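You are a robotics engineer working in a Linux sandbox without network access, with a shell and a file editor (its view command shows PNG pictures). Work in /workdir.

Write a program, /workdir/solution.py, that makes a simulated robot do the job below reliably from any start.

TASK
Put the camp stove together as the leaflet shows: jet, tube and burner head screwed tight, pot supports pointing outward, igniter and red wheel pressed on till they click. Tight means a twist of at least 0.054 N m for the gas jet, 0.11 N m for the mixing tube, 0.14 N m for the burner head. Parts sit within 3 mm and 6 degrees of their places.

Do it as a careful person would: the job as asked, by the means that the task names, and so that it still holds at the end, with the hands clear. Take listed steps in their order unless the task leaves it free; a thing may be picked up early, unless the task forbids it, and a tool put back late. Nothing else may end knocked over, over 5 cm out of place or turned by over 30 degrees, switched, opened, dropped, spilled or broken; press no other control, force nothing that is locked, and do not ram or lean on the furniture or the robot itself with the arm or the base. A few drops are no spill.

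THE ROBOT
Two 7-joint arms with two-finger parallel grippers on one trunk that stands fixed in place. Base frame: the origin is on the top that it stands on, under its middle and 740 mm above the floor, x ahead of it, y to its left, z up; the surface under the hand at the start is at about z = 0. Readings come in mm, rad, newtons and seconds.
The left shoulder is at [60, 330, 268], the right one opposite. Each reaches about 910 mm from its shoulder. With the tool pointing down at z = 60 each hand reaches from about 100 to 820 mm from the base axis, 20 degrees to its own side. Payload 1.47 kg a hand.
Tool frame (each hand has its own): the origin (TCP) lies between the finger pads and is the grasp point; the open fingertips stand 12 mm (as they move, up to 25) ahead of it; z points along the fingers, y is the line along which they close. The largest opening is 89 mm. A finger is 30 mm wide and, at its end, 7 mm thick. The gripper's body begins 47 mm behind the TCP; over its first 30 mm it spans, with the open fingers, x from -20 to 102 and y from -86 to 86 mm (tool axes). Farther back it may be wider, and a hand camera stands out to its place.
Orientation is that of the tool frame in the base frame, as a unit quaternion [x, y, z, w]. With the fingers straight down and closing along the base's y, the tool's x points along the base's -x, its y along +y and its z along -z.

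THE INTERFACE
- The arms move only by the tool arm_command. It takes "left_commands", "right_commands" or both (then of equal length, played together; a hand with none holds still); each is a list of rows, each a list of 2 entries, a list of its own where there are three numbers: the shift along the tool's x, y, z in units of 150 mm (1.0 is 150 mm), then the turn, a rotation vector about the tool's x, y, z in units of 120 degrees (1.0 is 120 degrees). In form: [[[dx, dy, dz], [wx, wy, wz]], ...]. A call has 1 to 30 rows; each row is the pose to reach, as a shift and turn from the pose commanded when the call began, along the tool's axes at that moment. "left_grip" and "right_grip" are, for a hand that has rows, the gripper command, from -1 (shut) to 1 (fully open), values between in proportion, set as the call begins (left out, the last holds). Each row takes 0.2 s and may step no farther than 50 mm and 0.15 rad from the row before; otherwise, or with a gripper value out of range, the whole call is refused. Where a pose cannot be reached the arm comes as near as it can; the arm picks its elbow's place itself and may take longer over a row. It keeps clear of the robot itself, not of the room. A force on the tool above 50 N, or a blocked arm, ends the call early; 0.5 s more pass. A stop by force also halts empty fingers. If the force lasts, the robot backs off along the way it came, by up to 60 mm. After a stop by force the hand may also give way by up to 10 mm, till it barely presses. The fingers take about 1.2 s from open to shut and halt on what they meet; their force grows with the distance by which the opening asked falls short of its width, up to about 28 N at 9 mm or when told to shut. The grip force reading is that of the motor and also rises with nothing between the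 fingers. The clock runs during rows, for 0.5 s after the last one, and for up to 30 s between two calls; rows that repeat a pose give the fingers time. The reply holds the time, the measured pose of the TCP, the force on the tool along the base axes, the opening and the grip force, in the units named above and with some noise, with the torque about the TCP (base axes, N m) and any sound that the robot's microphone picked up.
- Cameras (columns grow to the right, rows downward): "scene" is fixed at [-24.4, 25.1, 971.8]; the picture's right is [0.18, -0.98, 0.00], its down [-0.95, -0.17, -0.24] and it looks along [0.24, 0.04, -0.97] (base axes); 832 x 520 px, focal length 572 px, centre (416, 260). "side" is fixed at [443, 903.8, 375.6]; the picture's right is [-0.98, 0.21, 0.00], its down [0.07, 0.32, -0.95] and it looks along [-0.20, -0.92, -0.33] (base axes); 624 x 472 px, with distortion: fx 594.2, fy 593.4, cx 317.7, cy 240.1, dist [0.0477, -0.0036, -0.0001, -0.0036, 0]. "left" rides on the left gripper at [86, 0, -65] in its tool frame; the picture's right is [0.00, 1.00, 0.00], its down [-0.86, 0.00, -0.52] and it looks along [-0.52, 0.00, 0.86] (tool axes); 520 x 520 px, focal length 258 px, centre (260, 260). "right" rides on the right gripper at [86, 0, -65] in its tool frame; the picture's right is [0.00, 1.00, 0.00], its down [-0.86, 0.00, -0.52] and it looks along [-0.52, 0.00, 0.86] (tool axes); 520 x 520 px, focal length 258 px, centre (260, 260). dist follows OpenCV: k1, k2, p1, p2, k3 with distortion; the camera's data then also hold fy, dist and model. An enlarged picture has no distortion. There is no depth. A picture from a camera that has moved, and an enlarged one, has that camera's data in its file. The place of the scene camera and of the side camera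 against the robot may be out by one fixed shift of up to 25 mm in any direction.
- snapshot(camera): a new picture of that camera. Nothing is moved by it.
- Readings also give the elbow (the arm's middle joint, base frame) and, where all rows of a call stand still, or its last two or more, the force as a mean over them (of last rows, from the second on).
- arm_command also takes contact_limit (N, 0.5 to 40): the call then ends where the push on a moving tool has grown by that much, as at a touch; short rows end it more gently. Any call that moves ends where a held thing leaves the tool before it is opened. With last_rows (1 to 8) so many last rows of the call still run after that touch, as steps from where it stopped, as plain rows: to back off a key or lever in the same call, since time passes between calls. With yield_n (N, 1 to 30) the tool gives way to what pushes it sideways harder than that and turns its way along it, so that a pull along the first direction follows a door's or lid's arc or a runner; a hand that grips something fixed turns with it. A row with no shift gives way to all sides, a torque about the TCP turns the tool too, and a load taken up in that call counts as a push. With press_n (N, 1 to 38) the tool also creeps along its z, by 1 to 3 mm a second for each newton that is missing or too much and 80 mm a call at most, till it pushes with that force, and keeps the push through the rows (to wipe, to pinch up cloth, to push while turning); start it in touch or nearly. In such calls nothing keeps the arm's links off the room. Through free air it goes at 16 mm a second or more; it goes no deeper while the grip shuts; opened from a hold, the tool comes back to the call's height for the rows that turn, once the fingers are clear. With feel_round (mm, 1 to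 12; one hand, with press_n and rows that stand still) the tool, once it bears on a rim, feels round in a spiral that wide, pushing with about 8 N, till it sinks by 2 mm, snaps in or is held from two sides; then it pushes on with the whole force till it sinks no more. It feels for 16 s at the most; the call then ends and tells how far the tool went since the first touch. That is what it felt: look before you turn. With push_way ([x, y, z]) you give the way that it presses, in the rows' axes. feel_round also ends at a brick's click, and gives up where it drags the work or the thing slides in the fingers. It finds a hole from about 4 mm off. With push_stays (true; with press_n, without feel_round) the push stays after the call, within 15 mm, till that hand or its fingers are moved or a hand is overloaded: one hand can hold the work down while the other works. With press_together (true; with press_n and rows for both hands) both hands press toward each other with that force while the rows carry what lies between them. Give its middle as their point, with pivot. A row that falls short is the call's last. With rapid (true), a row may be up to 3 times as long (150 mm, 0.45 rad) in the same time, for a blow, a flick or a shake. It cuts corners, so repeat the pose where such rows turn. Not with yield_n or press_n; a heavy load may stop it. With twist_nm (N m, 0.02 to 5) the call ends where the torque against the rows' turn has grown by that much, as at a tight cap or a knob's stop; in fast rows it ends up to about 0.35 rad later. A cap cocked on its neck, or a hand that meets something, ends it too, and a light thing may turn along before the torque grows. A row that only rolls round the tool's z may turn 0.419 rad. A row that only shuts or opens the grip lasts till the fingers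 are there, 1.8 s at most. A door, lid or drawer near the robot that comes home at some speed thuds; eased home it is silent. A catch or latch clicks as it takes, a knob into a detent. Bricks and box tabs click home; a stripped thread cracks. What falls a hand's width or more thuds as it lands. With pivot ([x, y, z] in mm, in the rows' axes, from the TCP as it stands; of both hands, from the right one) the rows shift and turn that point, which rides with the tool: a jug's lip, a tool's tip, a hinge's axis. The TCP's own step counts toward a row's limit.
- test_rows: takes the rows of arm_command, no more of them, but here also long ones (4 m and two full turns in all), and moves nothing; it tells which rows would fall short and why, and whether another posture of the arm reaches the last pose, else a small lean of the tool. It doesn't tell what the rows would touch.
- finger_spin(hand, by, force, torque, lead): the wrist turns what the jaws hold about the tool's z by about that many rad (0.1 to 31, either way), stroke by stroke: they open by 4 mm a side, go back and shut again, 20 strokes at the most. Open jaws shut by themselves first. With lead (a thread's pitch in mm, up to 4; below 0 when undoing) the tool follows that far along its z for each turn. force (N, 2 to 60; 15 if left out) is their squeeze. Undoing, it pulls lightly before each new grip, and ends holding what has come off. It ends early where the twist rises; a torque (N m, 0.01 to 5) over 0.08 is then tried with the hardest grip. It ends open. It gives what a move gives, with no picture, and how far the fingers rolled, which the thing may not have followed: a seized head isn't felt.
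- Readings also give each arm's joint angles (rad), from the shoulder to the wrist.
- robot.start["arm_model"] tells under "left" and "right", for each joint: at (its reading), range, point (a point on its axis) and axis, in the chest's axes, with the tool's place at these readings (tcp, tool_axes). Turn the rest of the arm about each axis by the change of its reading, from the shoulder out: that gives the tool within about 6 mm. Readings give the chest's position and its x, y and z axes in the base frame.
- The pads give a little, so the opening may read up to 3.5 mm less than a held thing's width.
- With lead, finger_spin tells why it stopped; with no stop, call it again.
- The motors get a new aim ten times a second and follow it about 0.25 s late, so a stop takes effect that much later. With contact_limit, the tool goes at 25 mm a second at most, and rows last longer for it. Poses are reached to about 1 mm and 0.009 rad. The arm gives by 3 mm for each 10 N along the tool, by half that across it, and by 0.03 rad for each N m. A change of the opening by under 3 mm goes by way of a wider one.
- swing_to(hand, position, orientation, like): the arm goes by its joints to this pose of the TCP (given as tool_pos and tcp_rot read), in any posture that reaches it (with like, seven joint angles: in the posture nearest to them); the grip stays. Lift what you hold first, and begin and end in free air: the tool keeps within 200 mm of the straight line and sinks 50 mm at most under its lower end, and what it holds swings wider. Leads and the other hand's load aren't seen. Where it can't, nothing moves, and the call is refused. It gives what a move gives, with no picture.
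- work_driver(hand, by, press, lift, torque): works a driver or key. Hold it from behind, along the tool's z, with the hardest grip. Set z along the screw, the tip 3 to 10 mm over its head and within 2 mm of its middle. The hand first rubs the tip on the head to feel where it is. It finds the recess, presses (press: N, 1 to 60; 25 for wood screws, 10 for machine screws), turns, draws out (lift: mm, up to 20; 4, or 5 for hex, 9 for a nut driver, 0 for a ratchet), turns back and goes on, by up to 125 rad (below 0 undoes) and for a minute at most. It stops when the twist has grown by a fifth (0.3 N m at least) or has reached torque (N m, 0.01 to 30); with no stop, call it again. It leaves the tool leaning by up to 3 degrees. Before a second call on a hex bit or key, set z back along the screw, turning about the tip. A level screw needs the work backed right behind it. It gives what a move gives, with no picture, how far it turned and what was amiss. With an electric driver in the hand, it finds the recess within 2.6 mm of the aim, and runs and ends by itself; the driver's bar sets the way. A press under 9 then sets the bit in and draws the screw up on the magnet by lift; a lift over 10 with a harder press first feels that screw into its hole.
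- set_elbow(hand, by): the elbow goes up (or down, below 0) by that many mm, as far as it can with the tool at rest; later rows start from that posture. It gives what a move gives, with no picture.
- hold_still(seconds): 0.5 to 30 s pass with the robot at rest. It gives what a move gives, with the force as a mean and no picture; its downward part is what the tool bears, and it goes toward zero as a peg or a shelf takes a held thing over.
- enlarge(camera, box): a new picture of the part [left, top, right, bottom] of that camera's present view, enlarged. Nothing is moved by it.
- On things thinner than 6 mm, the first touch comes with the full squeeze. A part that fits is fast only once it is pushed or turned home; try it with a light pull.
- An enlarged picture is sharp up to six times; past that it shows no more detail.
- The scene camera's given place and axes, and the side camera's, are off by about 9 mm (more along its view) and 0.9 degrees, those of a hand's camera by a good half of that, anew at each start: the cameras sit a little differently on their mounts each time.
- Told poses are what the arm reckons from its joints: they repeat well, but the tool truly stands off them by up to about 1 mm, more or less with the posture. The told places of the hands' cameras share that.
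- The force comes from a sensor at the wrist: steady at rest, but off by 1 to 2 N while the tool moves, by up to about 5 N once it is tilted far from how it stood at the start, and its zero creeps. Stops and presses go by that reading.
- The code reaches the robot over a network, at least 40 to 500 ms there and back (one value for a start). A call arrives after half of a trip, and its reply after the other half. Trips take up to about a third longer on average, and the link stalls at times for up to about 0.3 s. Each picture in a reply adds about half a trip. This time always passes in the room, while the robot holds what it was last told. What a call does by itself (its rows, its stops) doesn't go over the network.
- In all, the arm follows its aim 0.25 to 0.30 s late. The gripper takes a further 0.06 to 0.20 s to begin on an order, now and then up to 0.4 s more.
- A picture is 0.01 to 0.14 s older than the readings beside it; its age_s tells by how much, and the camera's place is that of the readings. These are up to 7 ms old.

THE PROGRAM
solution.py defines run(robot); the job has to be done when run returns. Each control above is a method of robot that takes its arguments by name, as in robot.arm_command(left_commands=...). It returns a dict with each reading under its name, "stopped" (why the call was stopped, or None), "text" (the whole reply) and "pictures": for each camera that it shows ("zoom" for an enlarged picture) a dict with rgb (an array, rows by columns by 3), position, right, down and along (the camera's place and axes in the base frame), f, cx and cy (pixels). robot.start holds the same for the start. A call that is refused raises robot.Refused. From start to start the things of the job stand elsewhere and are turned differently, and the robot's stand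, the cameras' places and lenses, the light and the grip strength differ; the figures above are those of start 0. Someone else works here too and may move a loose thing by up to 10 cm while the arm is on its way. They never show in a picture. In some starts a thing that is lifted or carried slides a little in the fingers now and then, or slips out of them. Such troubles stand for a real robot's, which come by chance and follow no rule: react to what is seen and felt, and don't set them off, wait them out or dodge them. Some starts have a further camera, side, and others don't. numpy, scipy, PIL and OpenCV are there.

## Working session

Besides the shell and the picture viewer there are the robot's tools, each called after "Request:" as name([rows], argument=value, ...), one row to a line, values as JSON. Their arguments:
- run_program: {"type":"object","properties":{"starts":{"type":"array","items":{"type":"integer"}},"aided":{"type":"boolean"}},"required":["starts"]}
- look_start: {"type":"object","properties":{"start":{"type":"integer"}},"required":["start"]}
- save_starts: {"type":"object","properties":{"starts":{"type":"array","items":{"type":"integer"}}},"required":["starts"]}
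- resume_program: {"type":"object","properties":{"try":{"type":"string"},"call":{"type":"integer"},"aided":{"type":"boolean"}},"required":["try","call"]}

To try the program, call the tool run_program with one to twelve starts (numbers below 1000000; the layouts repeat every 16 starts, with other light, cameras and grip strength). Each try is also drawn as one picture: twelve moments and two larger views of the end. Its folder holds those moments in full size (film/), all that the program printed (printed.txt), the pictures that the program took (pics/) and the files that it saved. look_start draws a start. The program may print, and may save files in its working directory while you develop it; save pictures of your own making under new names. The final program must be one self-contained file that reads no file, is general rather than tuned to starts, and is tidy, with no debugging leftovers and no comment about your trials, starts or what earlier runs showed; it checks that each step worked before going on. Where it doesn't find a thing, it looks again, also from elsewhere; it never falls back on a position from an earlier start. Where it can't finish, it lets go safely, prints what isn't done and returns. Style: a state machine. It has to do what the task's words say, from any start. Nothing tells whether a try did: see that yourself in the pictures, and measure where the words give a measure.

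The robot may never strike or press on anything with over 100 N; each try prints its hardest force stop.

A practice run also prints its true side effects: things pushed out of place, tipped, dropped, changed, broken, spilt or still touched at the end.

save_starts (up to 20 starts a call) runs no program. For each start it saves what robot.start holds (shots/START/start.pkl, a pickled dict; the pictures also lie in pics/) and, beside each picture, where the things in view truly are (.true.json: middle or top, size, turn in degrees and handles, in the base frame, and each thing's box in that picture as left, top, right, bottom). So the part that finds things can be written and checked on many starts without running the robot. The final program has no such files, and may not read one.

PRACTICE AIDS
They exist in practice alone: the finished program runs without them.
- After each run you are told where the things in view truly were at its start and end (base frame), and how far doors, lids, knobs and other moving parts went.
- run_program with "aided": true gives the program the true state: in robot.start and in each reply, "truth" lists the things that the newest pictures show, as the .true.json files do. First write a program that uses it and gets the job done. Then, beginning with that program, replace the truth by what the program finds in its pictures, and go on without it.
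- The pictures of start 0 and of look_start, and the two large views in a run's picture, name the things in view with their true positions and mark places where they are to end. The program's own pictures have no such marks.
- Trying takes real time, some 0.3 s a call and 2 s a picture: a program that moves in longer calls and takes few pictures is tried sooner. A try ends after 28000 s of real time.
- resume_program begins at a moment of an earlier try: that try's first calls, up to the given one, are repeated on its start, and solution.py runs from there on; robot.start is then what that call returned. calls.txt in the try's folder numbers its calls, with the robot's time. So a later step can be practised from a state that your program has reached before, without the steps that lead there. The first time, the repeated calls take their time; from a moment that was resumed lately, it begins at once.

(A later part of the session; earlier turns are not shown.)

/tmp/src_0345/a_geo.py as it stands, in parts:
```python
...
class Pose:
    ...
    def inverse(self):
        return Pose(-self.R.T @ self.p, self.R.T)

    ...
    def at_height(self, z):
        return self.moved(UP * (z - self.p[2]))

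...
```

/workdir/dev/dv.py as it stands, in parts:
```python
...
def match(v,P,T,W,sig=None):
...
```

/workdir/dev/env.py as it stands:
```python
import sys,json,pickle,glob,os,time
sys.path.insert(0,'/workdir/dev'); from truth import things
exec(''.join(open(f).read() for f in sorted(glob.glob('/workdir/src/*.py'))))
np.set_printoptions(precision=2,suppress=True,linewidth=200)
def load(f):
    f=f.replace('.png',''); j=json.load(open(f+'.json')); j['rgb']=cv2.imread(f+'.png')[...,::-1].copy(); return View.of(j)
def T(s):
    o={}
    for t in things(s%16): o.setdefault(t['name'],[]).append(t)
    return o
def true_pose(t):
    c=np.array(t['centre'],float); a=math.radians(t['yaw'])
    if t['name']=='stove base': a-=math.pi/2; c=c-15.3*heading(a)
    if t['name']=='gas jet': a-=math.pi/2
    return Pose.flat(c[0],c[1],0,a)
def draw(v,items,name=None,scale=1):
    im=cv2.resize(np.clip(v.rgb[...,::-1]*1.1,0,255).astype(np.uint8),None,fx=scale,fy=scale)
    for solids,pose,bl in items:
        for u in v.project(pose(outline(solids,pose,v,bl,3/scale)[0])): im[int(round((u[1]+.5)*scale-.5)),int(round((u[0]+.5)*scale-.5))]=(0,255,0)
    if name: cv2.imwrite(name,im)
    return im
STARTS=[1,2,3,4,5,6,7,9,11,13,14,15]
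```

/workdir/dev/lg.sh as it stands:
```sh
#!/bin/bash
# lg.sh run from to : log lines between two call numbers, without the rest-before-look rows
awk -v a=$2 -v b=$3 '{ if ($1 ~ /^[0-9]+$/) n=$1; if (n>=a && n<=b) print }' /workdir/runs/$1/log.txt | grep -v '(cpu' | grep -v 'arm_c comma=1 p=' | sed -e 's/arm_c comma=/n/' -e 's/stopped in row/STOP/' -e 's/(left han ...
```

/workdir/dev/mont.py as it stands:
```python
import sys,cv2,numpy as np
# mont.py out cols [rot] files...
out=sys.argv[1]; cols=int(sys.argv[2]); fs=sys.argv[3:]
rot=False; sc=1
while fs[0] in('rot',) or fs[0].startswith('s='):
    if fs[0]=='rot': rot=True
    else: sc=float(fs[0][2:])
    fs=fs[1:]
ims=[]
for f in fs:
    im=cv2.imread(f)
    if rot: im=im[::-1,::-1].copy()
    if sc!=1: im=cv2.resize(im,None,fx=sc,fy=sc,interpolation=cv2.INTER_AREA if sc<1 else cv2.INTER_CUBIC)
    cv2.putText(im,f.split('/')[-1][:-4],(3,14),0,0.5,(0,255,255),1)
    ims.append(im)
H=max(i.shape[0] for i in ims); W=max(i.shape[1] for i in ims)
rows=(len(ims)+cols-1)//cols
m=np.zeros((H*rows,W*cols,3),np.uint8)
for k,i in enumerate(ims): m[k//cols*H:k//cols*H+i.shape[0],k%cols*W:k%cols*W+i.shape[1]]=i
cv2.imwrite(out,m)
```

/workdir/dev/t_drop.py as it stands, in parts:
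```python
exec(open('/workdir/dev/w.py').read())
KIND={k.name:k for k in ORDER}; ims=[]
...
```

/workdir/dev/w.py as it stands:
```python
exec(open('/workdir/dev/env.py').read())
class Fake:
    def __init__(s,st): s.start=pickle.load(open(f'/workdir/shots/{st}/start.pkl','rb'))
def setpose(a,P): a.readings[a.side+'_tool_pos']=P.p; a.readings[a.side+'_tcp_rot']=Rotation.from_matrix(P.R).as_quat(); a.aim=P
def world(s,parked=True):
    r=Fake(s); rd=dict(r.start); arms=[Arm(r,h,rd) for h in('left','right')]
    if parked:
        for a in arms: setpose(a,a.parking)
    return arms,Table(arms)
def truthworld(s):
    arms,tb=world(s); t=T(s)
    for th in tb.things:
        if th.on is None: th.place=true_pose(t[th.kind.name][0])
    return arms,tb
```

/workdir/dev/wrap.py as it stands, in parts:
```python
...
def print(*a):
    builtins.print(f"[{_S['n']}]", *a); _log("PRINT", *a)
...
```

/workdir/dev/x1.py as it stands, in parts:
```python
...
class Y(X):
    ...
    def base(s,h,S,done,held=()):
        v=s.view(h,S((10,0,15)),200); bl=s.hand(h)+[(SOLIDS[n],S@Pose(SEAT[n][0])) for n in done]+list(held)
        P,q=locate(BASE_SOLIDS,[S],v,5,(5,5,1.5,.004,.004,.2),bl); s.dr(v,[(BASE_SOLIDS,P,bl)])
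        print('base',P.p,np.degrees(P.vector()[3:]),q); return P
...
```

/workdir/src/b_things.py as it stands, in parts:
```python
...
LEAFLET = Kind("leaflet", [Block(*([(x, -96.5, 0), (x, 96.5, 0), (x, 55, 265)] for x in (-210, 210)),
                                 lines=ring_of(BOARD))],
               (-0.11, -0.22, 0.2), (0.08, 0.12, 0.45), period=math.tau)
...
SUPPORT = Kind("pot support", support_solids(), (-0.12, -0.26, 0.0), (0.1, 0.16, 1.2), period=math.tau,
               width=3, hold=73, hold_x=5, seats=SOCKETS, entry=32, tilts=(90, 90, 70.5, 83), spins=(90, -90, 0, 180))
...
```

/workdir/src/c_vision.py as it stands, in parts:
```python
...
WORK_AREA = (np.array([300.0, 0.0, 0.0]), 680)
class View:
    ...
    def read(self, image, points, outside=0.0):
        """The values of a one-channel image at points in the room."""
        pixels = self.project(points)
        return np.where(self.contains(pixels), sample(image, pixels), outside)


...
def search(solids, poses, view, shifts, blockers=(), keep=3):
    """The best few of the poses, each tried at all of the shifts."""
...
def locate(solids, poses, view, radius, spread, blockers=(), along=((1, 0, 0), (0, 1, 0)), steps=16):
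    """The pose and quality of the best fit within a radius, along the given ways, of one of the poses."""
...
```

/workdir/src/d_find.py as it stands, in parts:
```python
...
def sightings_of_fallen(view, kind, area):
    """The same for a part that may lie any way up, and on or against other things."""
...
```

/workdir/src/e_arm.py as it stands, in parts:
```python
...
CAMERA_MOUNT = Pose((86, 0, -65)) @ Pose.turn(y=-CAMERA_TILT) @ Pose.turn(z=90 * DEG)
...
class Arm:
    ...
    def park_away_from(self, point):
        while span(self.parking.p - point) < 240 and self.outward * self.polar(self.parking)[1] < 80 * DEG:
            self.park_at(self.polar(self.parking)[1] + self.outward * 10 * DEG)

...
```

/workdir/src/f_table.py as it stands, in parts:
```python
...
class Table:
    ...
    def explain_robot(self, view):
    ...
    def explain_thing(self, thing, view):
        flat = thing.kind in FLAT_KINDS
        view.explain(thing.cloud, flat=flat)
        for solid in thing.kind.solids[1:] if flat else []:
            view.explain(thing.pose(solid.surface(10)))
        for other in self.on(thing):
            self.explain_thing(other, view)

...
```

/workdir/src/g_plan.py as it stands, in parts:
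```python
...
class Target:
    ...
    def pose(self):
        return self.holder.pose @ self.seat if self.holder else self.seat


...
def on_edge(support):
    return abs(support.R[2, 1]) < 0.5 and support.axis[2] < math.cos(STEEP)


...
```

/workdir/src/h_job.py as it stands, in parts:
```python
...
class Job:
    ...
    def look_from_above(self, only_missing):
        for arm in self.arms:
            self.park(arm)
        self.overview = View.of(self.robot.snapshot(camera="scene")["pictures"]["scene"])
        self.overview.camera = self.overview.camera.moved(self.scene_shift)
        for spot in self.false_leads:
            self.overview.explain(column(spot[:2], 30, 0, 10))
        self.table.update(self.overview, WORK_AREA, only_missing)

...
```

```bash
cd /workdir; bash dev/lg.sh 027_start4 45 300 170 | grep -E 'fit (pot|slot)' | cut -c1-150; echo;  bash dev/lg.sh 027_start11 30 150 170 | grep -E 'fit (pot|slot)' | cut -c1-150; python3 dev/mont.py /tmp/m.png 3 s=0.6 runs/027_start11/ov_082_support.jpg runs/027_start4/ov_200_support.jpg runs/027_start4/ov_209_support.jpg runs/027_start4/ov_224_table.jpg runs/027_start11/ov_174_table.jpg runs/027_start15/ov_120_table.jpg
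```

```text
 [56] fit slotted rest q=0.91 p=[174.4 -124.4 0. ] yaw=-94.1 tilt=0.0 moved=[0.1 -0.2 0. ] ERR=[0.4 0.6 -0.2]
 [58] fit pot support q=0.45 p=[155. -113.5 10. ] yaw=-94.1 tilt=2.0 moved=[3.9 -0.3 0. ] ERR=[0.8 -0.5 -1. ]
 [65] fit slotted rest q=0.91 p=[174.4 -124.4 0. ] yaw=-94.0 tilt=0.0 moved=[0.1 -1.5 0. ] ERR=[0.4 0.6 -0.2]
 [67] fit pot support q=0.39 p=[151. -113.3 10. ] yaw=-93.7 tilt=1.9 moved=[-0.2 0. -0. ] ERR=[-2.4 -0.3 -1. ]
 [76] fit slotted rest q=0.79 p=[174.2 -123.9 0. ] yaw=-94.2 tilt=0.0 moved=[0.2 4.7 0. ] ERR=[0.2 1.1 -0.2]
 [78] fit pot support q=0.58 p=[152.2 -112.8 10. ] yaw=-95.1 tilt=2.3 moved=[1.3 -0.1 0. ] ERR=[-0.7 0.2 -1. ]
 [92] fit slotted rest q=0.73 p=[178.3 -124.9 0. ] yaw=-94.7 tilt=0.0 moved=[0. 1.6 0. ] ERR=[-0.7 0.1 -0.2]
 [92] fit slotted rest q=0.73 p=[178.3 -124.9 0. ] yaw=-94.7 tilt=0.0 moved=[0. 1.6 0. ] ERR=[-0.7 0.1 -0.2]
 [94] fit pot support q=0.52 p=[158. -113.7 10. ] yaw=-94.7 tilt=1.9 moved=[1.5 -0.2 -0. ] ERR=[0.3 0.3 -1.1]
 [105] fit slotted rest q=0.81 p=[179. -126.4 0. ] yaw=-94.6 tilt=0.0 moved=[0.1 -0.3 0. ] ERR=[0. -1.4 -0.2]
 [107] fit pot support q=0.46 p=[157.4 -115.1 10. ] yaw=-95.1 tilt=2.0 moved=[-1.2 0.1 0. ] ERR=[-1. -1.1 -1.1]
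 [133] fit slotted rest q=0.81 p=[179.1 -124.7 0. ] yaw=-94.1 tilt=0.0 moved=[-0. 0.2 0. ] ERR=[0.1 0.3 -0.2]
 [135] fit pot support q=0.50 p=[161.4 -113.9 10. ] yaw=-94.1 tilt=1.9 moved=[2.8 -0.2 -0. ] ERR=[2.5 0.1 -1.1]
 [155] fit pot support q=0.94 p=[230.5 129.1 11.6] yaw=49.9 tilt=2.1 moved=[-0. -0. -0.] ERR=[0.4 -0.2 -1.5]
 [164] fit slotted rest q=0.97 p=[184.3 -125.4 0. ] yaw=-94.5 tilt=0.0 moved=[-0.3 0.1 0. ] ERR=[-0.7 0.6 -0.2]
 [166] fit pot support q=0.93 p=[209.6 -117.9 10. ] yaw=-94.5 tilt=1.9 moved=[0.6 -0.1 -0. ] ERR=[-0.2 0.2 -1. ]
 [190] fit pot support q=0.91 p=[159.6 45.9 12.1] yaw=-129.5 tilt=3.4 moved=[-0. 1.1 0.2] ERR=[0.1 0.4 -1.2]
 [198] fit slotted rest q=0.91 p=[184.6 -125.6 0. ] yaw=-94.6 tilt=0.0 moved=[0.2 -0.2 0. ] ERR=[-0.4 0.4 -0.2]
 [200] fit pot support q=0.40 p=[255.8 -121.8 10. ] yaw=-95.9 tilt=1.9 moved=[-1.3 0.1 0. ] ERR=[1. 0.3 -1. ]
 [207] fit slotted rest q=0.92 p=[184.7 -125.6 0. ] yaw=-94.7 tilt=0.0 moved=[0.2 0.2 0. ] ERR=[-0.3 0.4 -0.2]
 [209] fit pot support q=0.42 p=[255.3 -121.8 10. ] yaw=-94.4 tilt=2.0 moved=[-2. 0.2 0. ] ERR=[0. 0.2 -1. ]
 [218] fit slotted rest q=0.80 p=[184.5 -125.3 0. ] yaw=-94.6 tilt=0.0 moved=[-5. 0.6 0. ] ERR=[-0.5 0.7 -0.2]
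 [220] fit pot support q=0.44 p=[257.5 -121.6 10. ] yaw=-95.4 tilt=2.1 moved=[0.5 -0. 0. ] ERR=[3.1 0.4 -1. ]
 [228] fit slotted rest q=0.87 p=[184.6 -125.1 0. ] yaw=-94.7 tilt=0.0 moved=[-2.9 0.8 0. ] ERR=[-0.4 0.9 -0.2]
 [230] fit pot support q=0.53 p=[255.8 -121.5 10. ] yaw=-94.1 tilt=2.0 moved=[-1.3 0.1 0. ] ERR=[0.5 0.6 -1. ]
 [254] fit pot support q=0.98 p=[236.2 51.7 11.6] yaw=-40.2 tilt=2.5 moved=[-0.9 0.3 -0.2] ERR=[-0.8 -0.4 -1.5]

 [38] fit slotted rest q=0.81 p=[267.5 -127.3 0. ] yaw=-95.6 tilt=0.0 moved=[0.8 4.3 0. ] ERR=[-0.5 0.7 -0.2]
 [40] fit pot support q=0.83 p=[197.1 -110.9 10. ] yaw=-95.6 tilt=1.9 moved=[0.4 -0. -0. ] ERR=[0. 0.1 -1. ]
 [80] fit slotted rest q=0.88 p=[255.9 -110.3 0. ] yaw=-95.2 tilt=0.0 moved=[-3.9 0.8 0. ] ERR=[-0.1 0.7 -0.2]
 [82] fit pot support q=0.35 p=[326.6 -107.1 10. ] yaw=-95.4 tilt=2.0 moved=[-1.8 0.2 0. ] ERR=[0.2 -0. -1. ]
 [113] fit slotted rest q=0.76 p=[256. -109. 0.] yaw=-95.3 tilt=0.0 moved=[-4. 0.9 0. ] ERR=[0. 2. -0.2]
 [115] fit pot support q=0.67 p=[327. -106. 10.] yaw=-95.3 tilt=2.0 moved=[-1.6 0.1 0. ] ERR=[0.7 1.1 -1. ]
 [135] fit pot support q=0.94 p=[295.7 149.3 12. ] yaw=51.5 tilt=0.7 moved=[-1.3 0.2 -0.3] ERR=[0.2 -0.2 -0.8]
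 [143] fit slotted rest q=0.90 p=[255.1 -110.4 0. ] yaw=-95.3 tilt=0.0 moved=[-0.2 0.6 0. ] ERR=[0.1 0.6 -0.2]
 [145] fit pot support q=0.71 p=[279.2 -103.1 10. ] yaw=-95.3 tilt=1.9 moved=[-0.7 0.1 0. ] ERR=[0.3 -2.1 -1. ]
```

View /tmp/m.png

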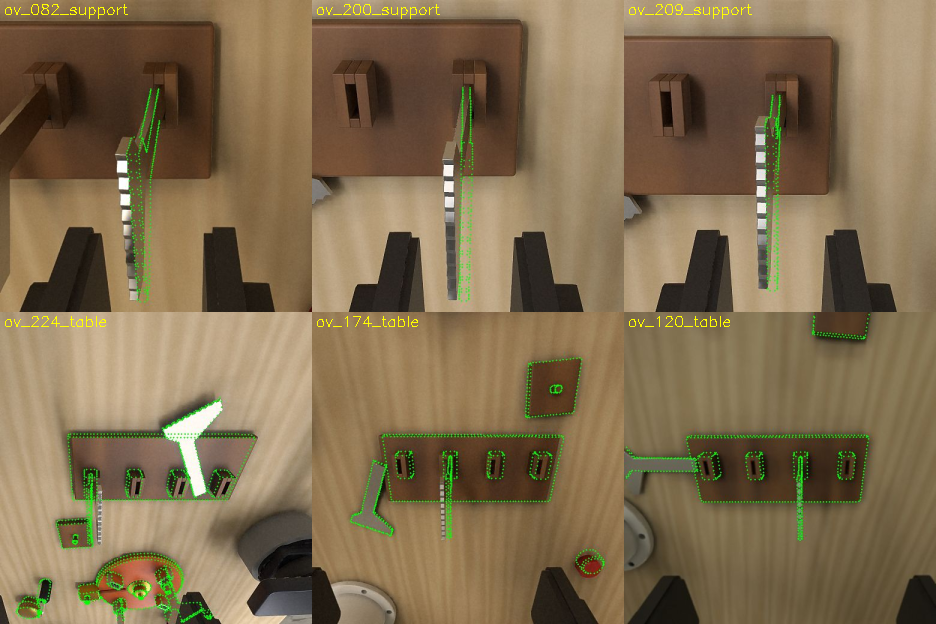

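```bash
cd /workdir; cp -r src /tmp/src_0415; ls runs/027_start3/pics runs/027_start7/pics runs/027_start2/pics runs/027_start8/pics| tr '\n' ' '; echo; cat runs/027_start3/pics/061_zoom.json; echo; tail -12 runs/027_start3/calls.txt | cut -c1-200; cat /tmp/e.py; sed -n 1,60p src/a_geo.py; for s in 2 8 0 1 12 5; do grep -h 'seen' runs/027_start$s/log.txt | sed -n 3,4p | cut -c1-250; done;  for s in 0 1 2 3 4 5 6 7 8; do grep -h 'seen' runs/026_start$s/log.txt 2>/dev/null| sed -n 3,3p | cut -c1-250; done
```

```text
runs/027_start2/pics: 000_left.json 000_left.png 000_right.json 000_right.png 000_scene.json 000_scene.png 000_side.json 000_side.png 003_scene.json 003_scene.png 007_zoom.json 007_zoom.png 010_zoom.json 010_zoom.png 014_zoom.json 014_zoom.png 018_zoom.json 018_zoom.png 024_zoom.json 024_zoom.png 028_zoom.json 028_zoom.png 031_zoom.json 031_zoom.png 035_zoom.json 035_zoom.png 041_zoom.json 041_zoom.png 044_zoom.json 044_zoom.png 047_zoom.json 047_zoom.png 064_zoom.json 064_zoom.png 068_zoom.json 068_zoom.png 073_zoom.json 073_zoom.png 079_zoom.json 079_zoom.png 088_zoom.json 088_zoom.png 092_zoom.json 092_zoom.png 097_zoom.json 097_zoom.png 105_zoom.json 105_zoom.png 110_zoom.json 110_zoom.png 123_zoom.json 123_zoom.png 133_zoom.json 133_zoom.png 135_zoom.json 135_zoom.png  runs/027_start3/pics: 000_left.json 000_left.png 000_right.json 000_right.png 000_scene.json 000_scene.png 000_side.json 000_side.png 003_scene.json 003_scene.png 007_zoom.json 007_zoom.png 010_zoom.json 010_zoom.png 014_zoom.json 014_zoom.png 018_zoom.json 018_zoom.png 024_zoom.json 024_zoom.png 028_zoom.json 028_zoom.png 031_zoom.json 031_zoom.png 035_zoom.json 035_zoom.png 041_zoom.json 041_zoom.png 044_zoom.json 044_zoom.png 047_zoom.json 047_zoom.png 061_zoom.json 061_zoom.png  runs/027_start7/pics: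 000_left.json 000_left.png 000_right.json 000_right.png 000_scene.json 000_scene.png 000_side.json 000_side.png 004_scene.json 004_scene.png 008_zoom.json 008_zoom.png 011_zoom.json 011_zoom.png 015_zoom.json 015_zoom.png 019_zoom.json 019_zoom.png 025_zoom.json 025_zoom.png 029_zoom.json 029_zoom.png 033_zoom.json 033_zoom.png 036_zoom.json 036_zoom.png 043_zoom.json 043_zoom.png 047_zoom.json 047_zoom.png 049_zoom.json 049_zoom.png 064_zoom.json 064_zoom.png 067_scene.json 067_scene.png  runs/027_start8/pics: 000_left.json 000_left.png 000_right.json 000_right.png 000_scene.json 000_scene.png 000_side.json 000_side.png 003_scene.json 003_scene.png 007_zoom.json 007_zoom.png 010_zoom.json 010_zoom.png 014_zoom.json 014_zoom.png 018_zoom.json 018_zoom.png 024_zoom.json 024_zoom.png 028_zoom.json 028_zoom.png 032_zoom.json 032_zoom.png 036_zoom.json 036_zoom.png 042_zoom.json 042_zoom.png 047_zoom.json 047_zoom.png 049_zoom.json 049_zoom.png 067_zoom.json 067_zoom.png 071_zoom.json 071_zoom.png 076_zoom.json 076_zoom.png 085_zoom.json 085_zoom.png 089_zoom.json 089_zoom.png 093_zoom.json 093_zoom.png 103_zoom.json 103_zoom.png 109_zoom.json 109_zoom.png 122_zoom.json 122_zoom.png 130_zoom.json 130_zoom.png 132_zoom.json 132_zoom.png 
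{"position": [382.3, -120.9, 265.1], "right": [0.9776, -0.2103, -0.0032], "down": [-0.1786, -0.8387, 0.5144], "along": [-0.1108, -0.5023, -0.8576], "f": 284.0, "cx": 286.4, "cy": 286.4, "age_s": 0.02}
47 72.7 s arm_command
48 74.1 s arm_command
49 75.8 s arm_command
50 76.7 s arm_command
51 76.9 s enlarge
52 86.8 s arm_command
53 87.7 s arm_command
54 88.7 s arm_command
55 89.6 s arm_command
56 90.5 s arm_command
57 92.4 s swing_to
58 93.3 s arm_command
def sub(p,old,new):
    p='/workdir/src/'+p; s=open(p).read(); assert s.count(old)==1,(p,s.count(old),old); open(p,'w').write(s.replace(old,new))
def between(p,a,b,new):
    p='/workdir/src/'+p; s=open(p).read(); i=s.index(a); j=s.index(b,i); open(p,'w').write(s[:i]+new+s[j:])
"""Puts the camp stove together: looks for the parts, fits them in the leaflet's order and checks each one.

Lengths are in mm, angles in rad, forces in N and torques in N m.
"""
import math
from contextlib import suppress
from dataclasses import dataclass
from enum import Enum, auto
from functools import cached_property
from itertools import product

import cv2
import numpy as np
from scipy.optimize import least_squares
from scipy.spatial.transform import Rotation

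# ---------------------------------------------------------------- geometry

UP = np.array([0.0, 0.0, 1.0])
DEG = math.pi / 180


def unit(v):
    v = np.asarray(v, float)
    return v / np.maximum(np.linalg.norm(v, axis=-1, keepdims=True), 1e-12)


def wrap(angle):
    return (angle + math.pi) % math.tau - math.pi


def heading(angle):
    return np.array([math.cos(angle), math.sin(angle), 0.0])


def bearing(v):
    return math.atan2(v[1], v[0])


def span(v):
    """The length of a vector as seen from above."""
    return math.hypot(v[0], v[1])


def angle_between(a, b):
    return math.acos(np.clip(a @ b, -1, 1))


def turn_about(axis, a, b):
    """The signed angle from a to b about an axis."""
    return math.atan2(np.cross(a, b) @ axis, a @ b - (a @ axis) * (b @ axis))


def ticks(a, b, gap):
    return np.linspace(a, b, max(2, math.ceil(np.linalg.norm(np.subtract(b, a)) / gap) + 1))


class Pose:
    def __init__(self, p=(0, 0, 0), R=None):
        self.p = np.array(p, float)
   [53] seen: igniter [ 298.9 -262. ] ERR=[-0.   1.   2.5]; pot support [ 397.5 -246.2] ERR=[-2.3 13.2 -0.1] | missing: []
   [56] seen: igniter [ 299.2 -261.7] ERR=[0.2 1.3 2.5]; pot support [ 400.6 -265.2] ERR=[-2.6 -6.4 -6.7] | missing: []
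   [54] seen: gas jet [248.3 -52.8] ERR=[-0.7  0.2 -0. ]; pot support [215.3  -5.5] ERR=[13.1 -2.7 -0.2] | missing: ['mixing tube']
   [57] seen: gas jet [248.2 -53.2] ERR=[-0.8 -0.2 -0. ]; pot support [203.5   5. ] ERR=[ 0.7 -0.4 -0.1] | missing: ['mixing tube']
   [54] seen: stove base [223.5  98.1] ERR=[-0.2 -0.5  1.2]; peg block [340.3 -37.4] ERR=[ 0.3  0.6 -0.5]; pot support [218.3   7.5] ERR=[2.1 0.3 1.1] | missing: []
   [58] seen: pot support [217.4   8.4] ERR=[1.2 0.1 0.4] | missing: []
   [52] seen: stove base [201.3  54.5] ERR=[0.2 0.3 1.2]; peg block [ 290.  -138.5] ERR=[ 0.  -0.5 -0.5]; valve wheel [  90.5 -178.3] ERR=[-0.5  0.7 -0.2]; igniter [388.7  32.2] ERR=[ 0.8 -0.8  2.5]; gas jet [ 356.4 -153.9] ERR=[-0.6 -0.9 -0. ]; pot 
   [57] seen: stove base [201.3  54.5] ERR=[0.2 0.3 1.2]; peg block [ 290.  -137.7] ERR=[ 0.   0.3 -0.5]; pot support [ 216.8 -116.7] ERR=[-1.1 -0.2  0. ] | missing: []
   [52] seen: stove base [251.3  67.8] ERR=[0.3 0.  1.2]; peg block [339.4 -88.8] ERR=[-0.6 -0.8 -0.5]; valve wheel [ 402.4 -100.1] ERR=[-0.6 -1.1 -0.2]; igniter [131.  -97.4] ERR=[-0.9  1.6  2.5]; gas jet [411.9  65.6] ERR=[ 0.9 -1.4 -0. ]; pot supp
   [56] seen: peg block [340.7 -88.7] ERR=[ 0.7 -0.7 -0.5]; valve wheel [ 404.  -100.1] ERR=[ 1.  -1.1 -0.2]; gas jet [412.8  65.8] ERR=[ 1.8 -1.2  0. ]; pot support [313.  -25.5] ERR=[ 0.1 -0.7  0.5] | missing: ['burner head']
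   [50] seen: slotted rest [ 286.9 -134.3] ERR=[-1.1 -5.3 -0.2]; peg block [340.8  11.1] ERR=[ 0.8 -0.9 -0.5]; gas jet [325.7 -38.8] ERR=[ 0.7 -0.8 -0. ]; pot support [ 226.4 -192.7] ERR=[-0.5 -4.2  5.6] | missing: ['air collar', 'mixing tube']
   [54] seen: slotted rest [ 295.1 -127.3] ERR=[ 7.1  1.7 -0.1]; gas jet [326.5 -37.3] ERR=[ 1.5  0.7 -0. ]; pot support [ 170.4 -153.7] ERR=[-15.6  20.4 -12.9] | missing: ['air collar', 'mixing tube']
   [64] seen: igniter [ 299.4 -261.6] ERR=[0.4 1.4 2.5] | missing: ['pot support']
   [51] seen: peg block [289.5 -88.6] ERR=[-0.5 -0.6 -0.5]; valve wheel [ 177.2 -278.4] ERR=[ 0.2 -1.4 -0.2] | missing: ['pot support']
   [51] seen: igniter [ 395.6 -432.9] ERR=[-0.3  1.1  2.5]; gas jet [ 230.4 -311.7] ERR=[-0.6  0.3 -0. ]; pot support [ 276.7 -468. ] ERR=[-0.8 -1.9  2.9] | missing: []
   [52] seen: peg block [339.6 -37.8] ERR=[-0.4  0.2 -0.5]; igniter [ 356.6 -249.1] ERR=[-1.3 -0.1  2.5] | missing: ['pot support']
   [13] seen: stove base [299.1  76.7] ERR=[-23.5   5.    1.2] | missing: ['mixing tube']
```

```bash
cd /workdir; cat > dev/t_edge.py <<'EOF'
exec(open('/workdir/dev/w.py').read())
import re
from multiprocessing import Pool
def cases():
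    for run in sorted(glob.glob('runs/02[67]_start*')):
        s=int(run.split('start')[1]); log=open(run+'/log.txt').read()
        calls=[l.split() for l in open(run+'/calls.txt')]
        shots=[int(c[0]) for c in calls if c[-1] in('enlarge','snapshot')]
        pics=sorted(f for f in glob.glob(run+'/pics/*.png') if '/000_' not in f)
        lines=[l for l in log.splitlines() if 'seen:' in l]
        after=[l for l in lines if int(re.search(r'\[(\d+)\]',l)[1])>42]
        if not after or 'grip=-0.' not in log: continue
        n=[int(re.search(r'\[(\d+)\]',l)[1]) for l in after]
        side=[l.split()[2] for l in log.splitlines() if re.match(rf'\s+{n[0]-1} t=',l)][0]
        yield run,s,n[0],pics[shots.index(n[0])],side
        for k in n[1:3]:
            if 'scene' in pics[shots.index(k)]: yield run,s,k,pics[shots.index(k)],None
def one(c):
    run,s,n,f,side=c; arms,tb=truthworld(s); v=load(f); t0=time.time()
    part=[x for x in tb.things if x.kind is SUPPORT]
    area=WORK_AREA
    if side:
        a=arms[side=='r']; setpose(a,v.camera@CAMERA_MOUNT.inverse()); area=(a.pose.at_height(0).p,220)
    else:
        for a in arms: a.park_away_from(tb.base.pose.p); setpose(a,a.parking)
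    tb.explain_robot(v)
    for th in tb.things:
        if th.known and th.on is None:
            if th.kind is not LEAFLET:
                th.place=locate(th.kind.solids,[th.pose],v,12,(8,8,0,0,0,0.02),steps=6)[0]
            tb.explain_thing(th,v)
    g=sightings_of_fallen(v,SUPPORT,area)
    o=f'{run[5:]} {n} {"scene" if not side else ""} '+' | '.join(f'{x.score:.2f} {getattr(x,"dbg","")} @{x.pose(SUPPORT.middle).round()} {"E" if on_edge(x.pose) else ""}' for x in g)
    best=max(g,key=lambda x:x.score,default=None)
    im=draw(v,[(SUPPORT.solids,best.pose,())] if best else [])
    im=cv2.resize(im,(330,330) if side else (330,206),interpolation=cv2.INTER_AREA); im=np.pad(im,((0,330-len(im)),(0,0),(0,0)))
    cv2.putText(im,f'{run[5:]} {best.score if best else 0:.2f}',(3,14),0,0.5,(0,255,255))
    return o+' %.1fs'%(time.time()-t0),im
with Pool(2) as p: res=p.map(one,list(cases()))
for o,_ in res: print(o)
ims=[r[1] for r in res]; ims+= [ims[0]*0]*(-len(ims)%6)
cv2.imwrite('/tmp/m.png',np.vstack([np.hstack(ims[i:i+6]) for i in range(0,len(ims),6)]))
EOF
export OMP_NUM_THREADS=1 OPENBLAS_NUM_THREADS=1; time timeout 300 python3 dev/t_edge.py
```

```text
026_start10 51  0.80  @[ 349. -403.   -0.]  3.7s
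026_start13 52  0.83  @[ 334. -470.    1.]  3.8s
026_start14 54  0.87  @[269. 105.   0.]  3.9s
026_start2 47  0.24  @[ 188. -149.    3.]  | 0.17  @[ 287. -150.   11.]  | 0.15  @[ 166. -148.    1.]  8.4s
026_start2 66 scene 0.34  @[  44. -261.    0.]  | 0.31  @[ -53. -269.   13.] E | 0.38  @[833. 151.  -3.]  17.6s
026_start3 51  0.50  @[ 330. -217.   22.] E | 0.40  @[ 298. -250.   -6.]  | 0.28  @[ 338. -177.   22.] E 8.5s
026_start3 53 scene 0.51  @[33. 33.  2.]  | 0.33  @[ 148. -365.   22.] E | 0.54  @[-22.  48.  32.] E 19.1s
026_start6 51  0.85  @[ 232. -465.   -0.]  4.2s
026_start7 52  0.38  @[ 501. -120.   15.] E | 0.32  @[315. -96.  23.] E | 0.21  @[ 483. -168.   13.] E 8.2s
026_start7 54 scene 0.49  @[ 785. -424.   12.]  | 0.48  @[ 47. -43.   1.]  | 0.41  @[ 790. -326.   -1.]  18.1s
026_start8 43  0.43  @[ -0. -39.  12.]  | 0.34  @[-61. -87.  23.] E 5.5s
026_start8 48 scene 0.57  @[402. 634.   1.]  | 0.51  @[ 153. -231.    6.]  | 0.38  @[215. 405.  13.] E 18.5s
026_start8 53 scene 0.56  @[421. 639.   1.]  | 0.37  @[216. 402.  14.] E | 0.31  @[134. 301.   2.]  18.4s
027_start0 54  0.88  @[175.   9.   1.]  3.8s
027_start1 52  0.68  @[225. -74.   0.]  3.9s
027_start11 50  0.61  @[ 168. -156.    7.]  | 0.32  @[ 117. -177.    2.]  6.4s
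027_start12 52  0.81  @[364. -46.   6.]  4.0s
027_start15 51  0.94  @[ 160. -249.   11.]  4.0s
027_start2 53  0.59  @[ 401. -300.   13.] E | 0.38  @[ 405. -274.   12.] E 6.2s
027_start3 51  0.52  @[ 334. -211.   22.] E | 0.41  @[ 328. -241.   13.] E 6.2s
027_start4 49  0.48  @[ 162. -173.   23.] E | 0.47  @[ 122. -132.    2.]  | 0.37  @[ 171. -137.    2.]  8.7s
027_start5 50  0.39  @[ 428. -112.    6.]  | 0.65  @[ 216. -137.   14.] E | 0.53  @[ 354. -118.   -2.]  8.5s
027_start7 51  0.26  @[ 508. -118.   13.] E | 0.18  @[ 462. -171.   -2.]  | 0.27  @[ 343. -100.   32.] E 8.2s
027_start7 53 scene 0.61  @[ 785. -421.   12.]  | 0.49  @[ 48. -66.   1.]  | 0.41  @[274. 373.   2.]  17.6s
027_start8 54  0.49  @[155.   9.  21.] E | 0.40  @[ -65. -163.   12.] E | 0.31  @[176.  10.  22.] E 8.4s
027_start9 54  0.65  @[229.  -3.  15.]  | 0.39  @[199. -32.  12.]  | 0.43  @[250.  15.  23.] E 8.4s
real	2m5.883s
user	3m51.296s
sys	0m0.488s
```

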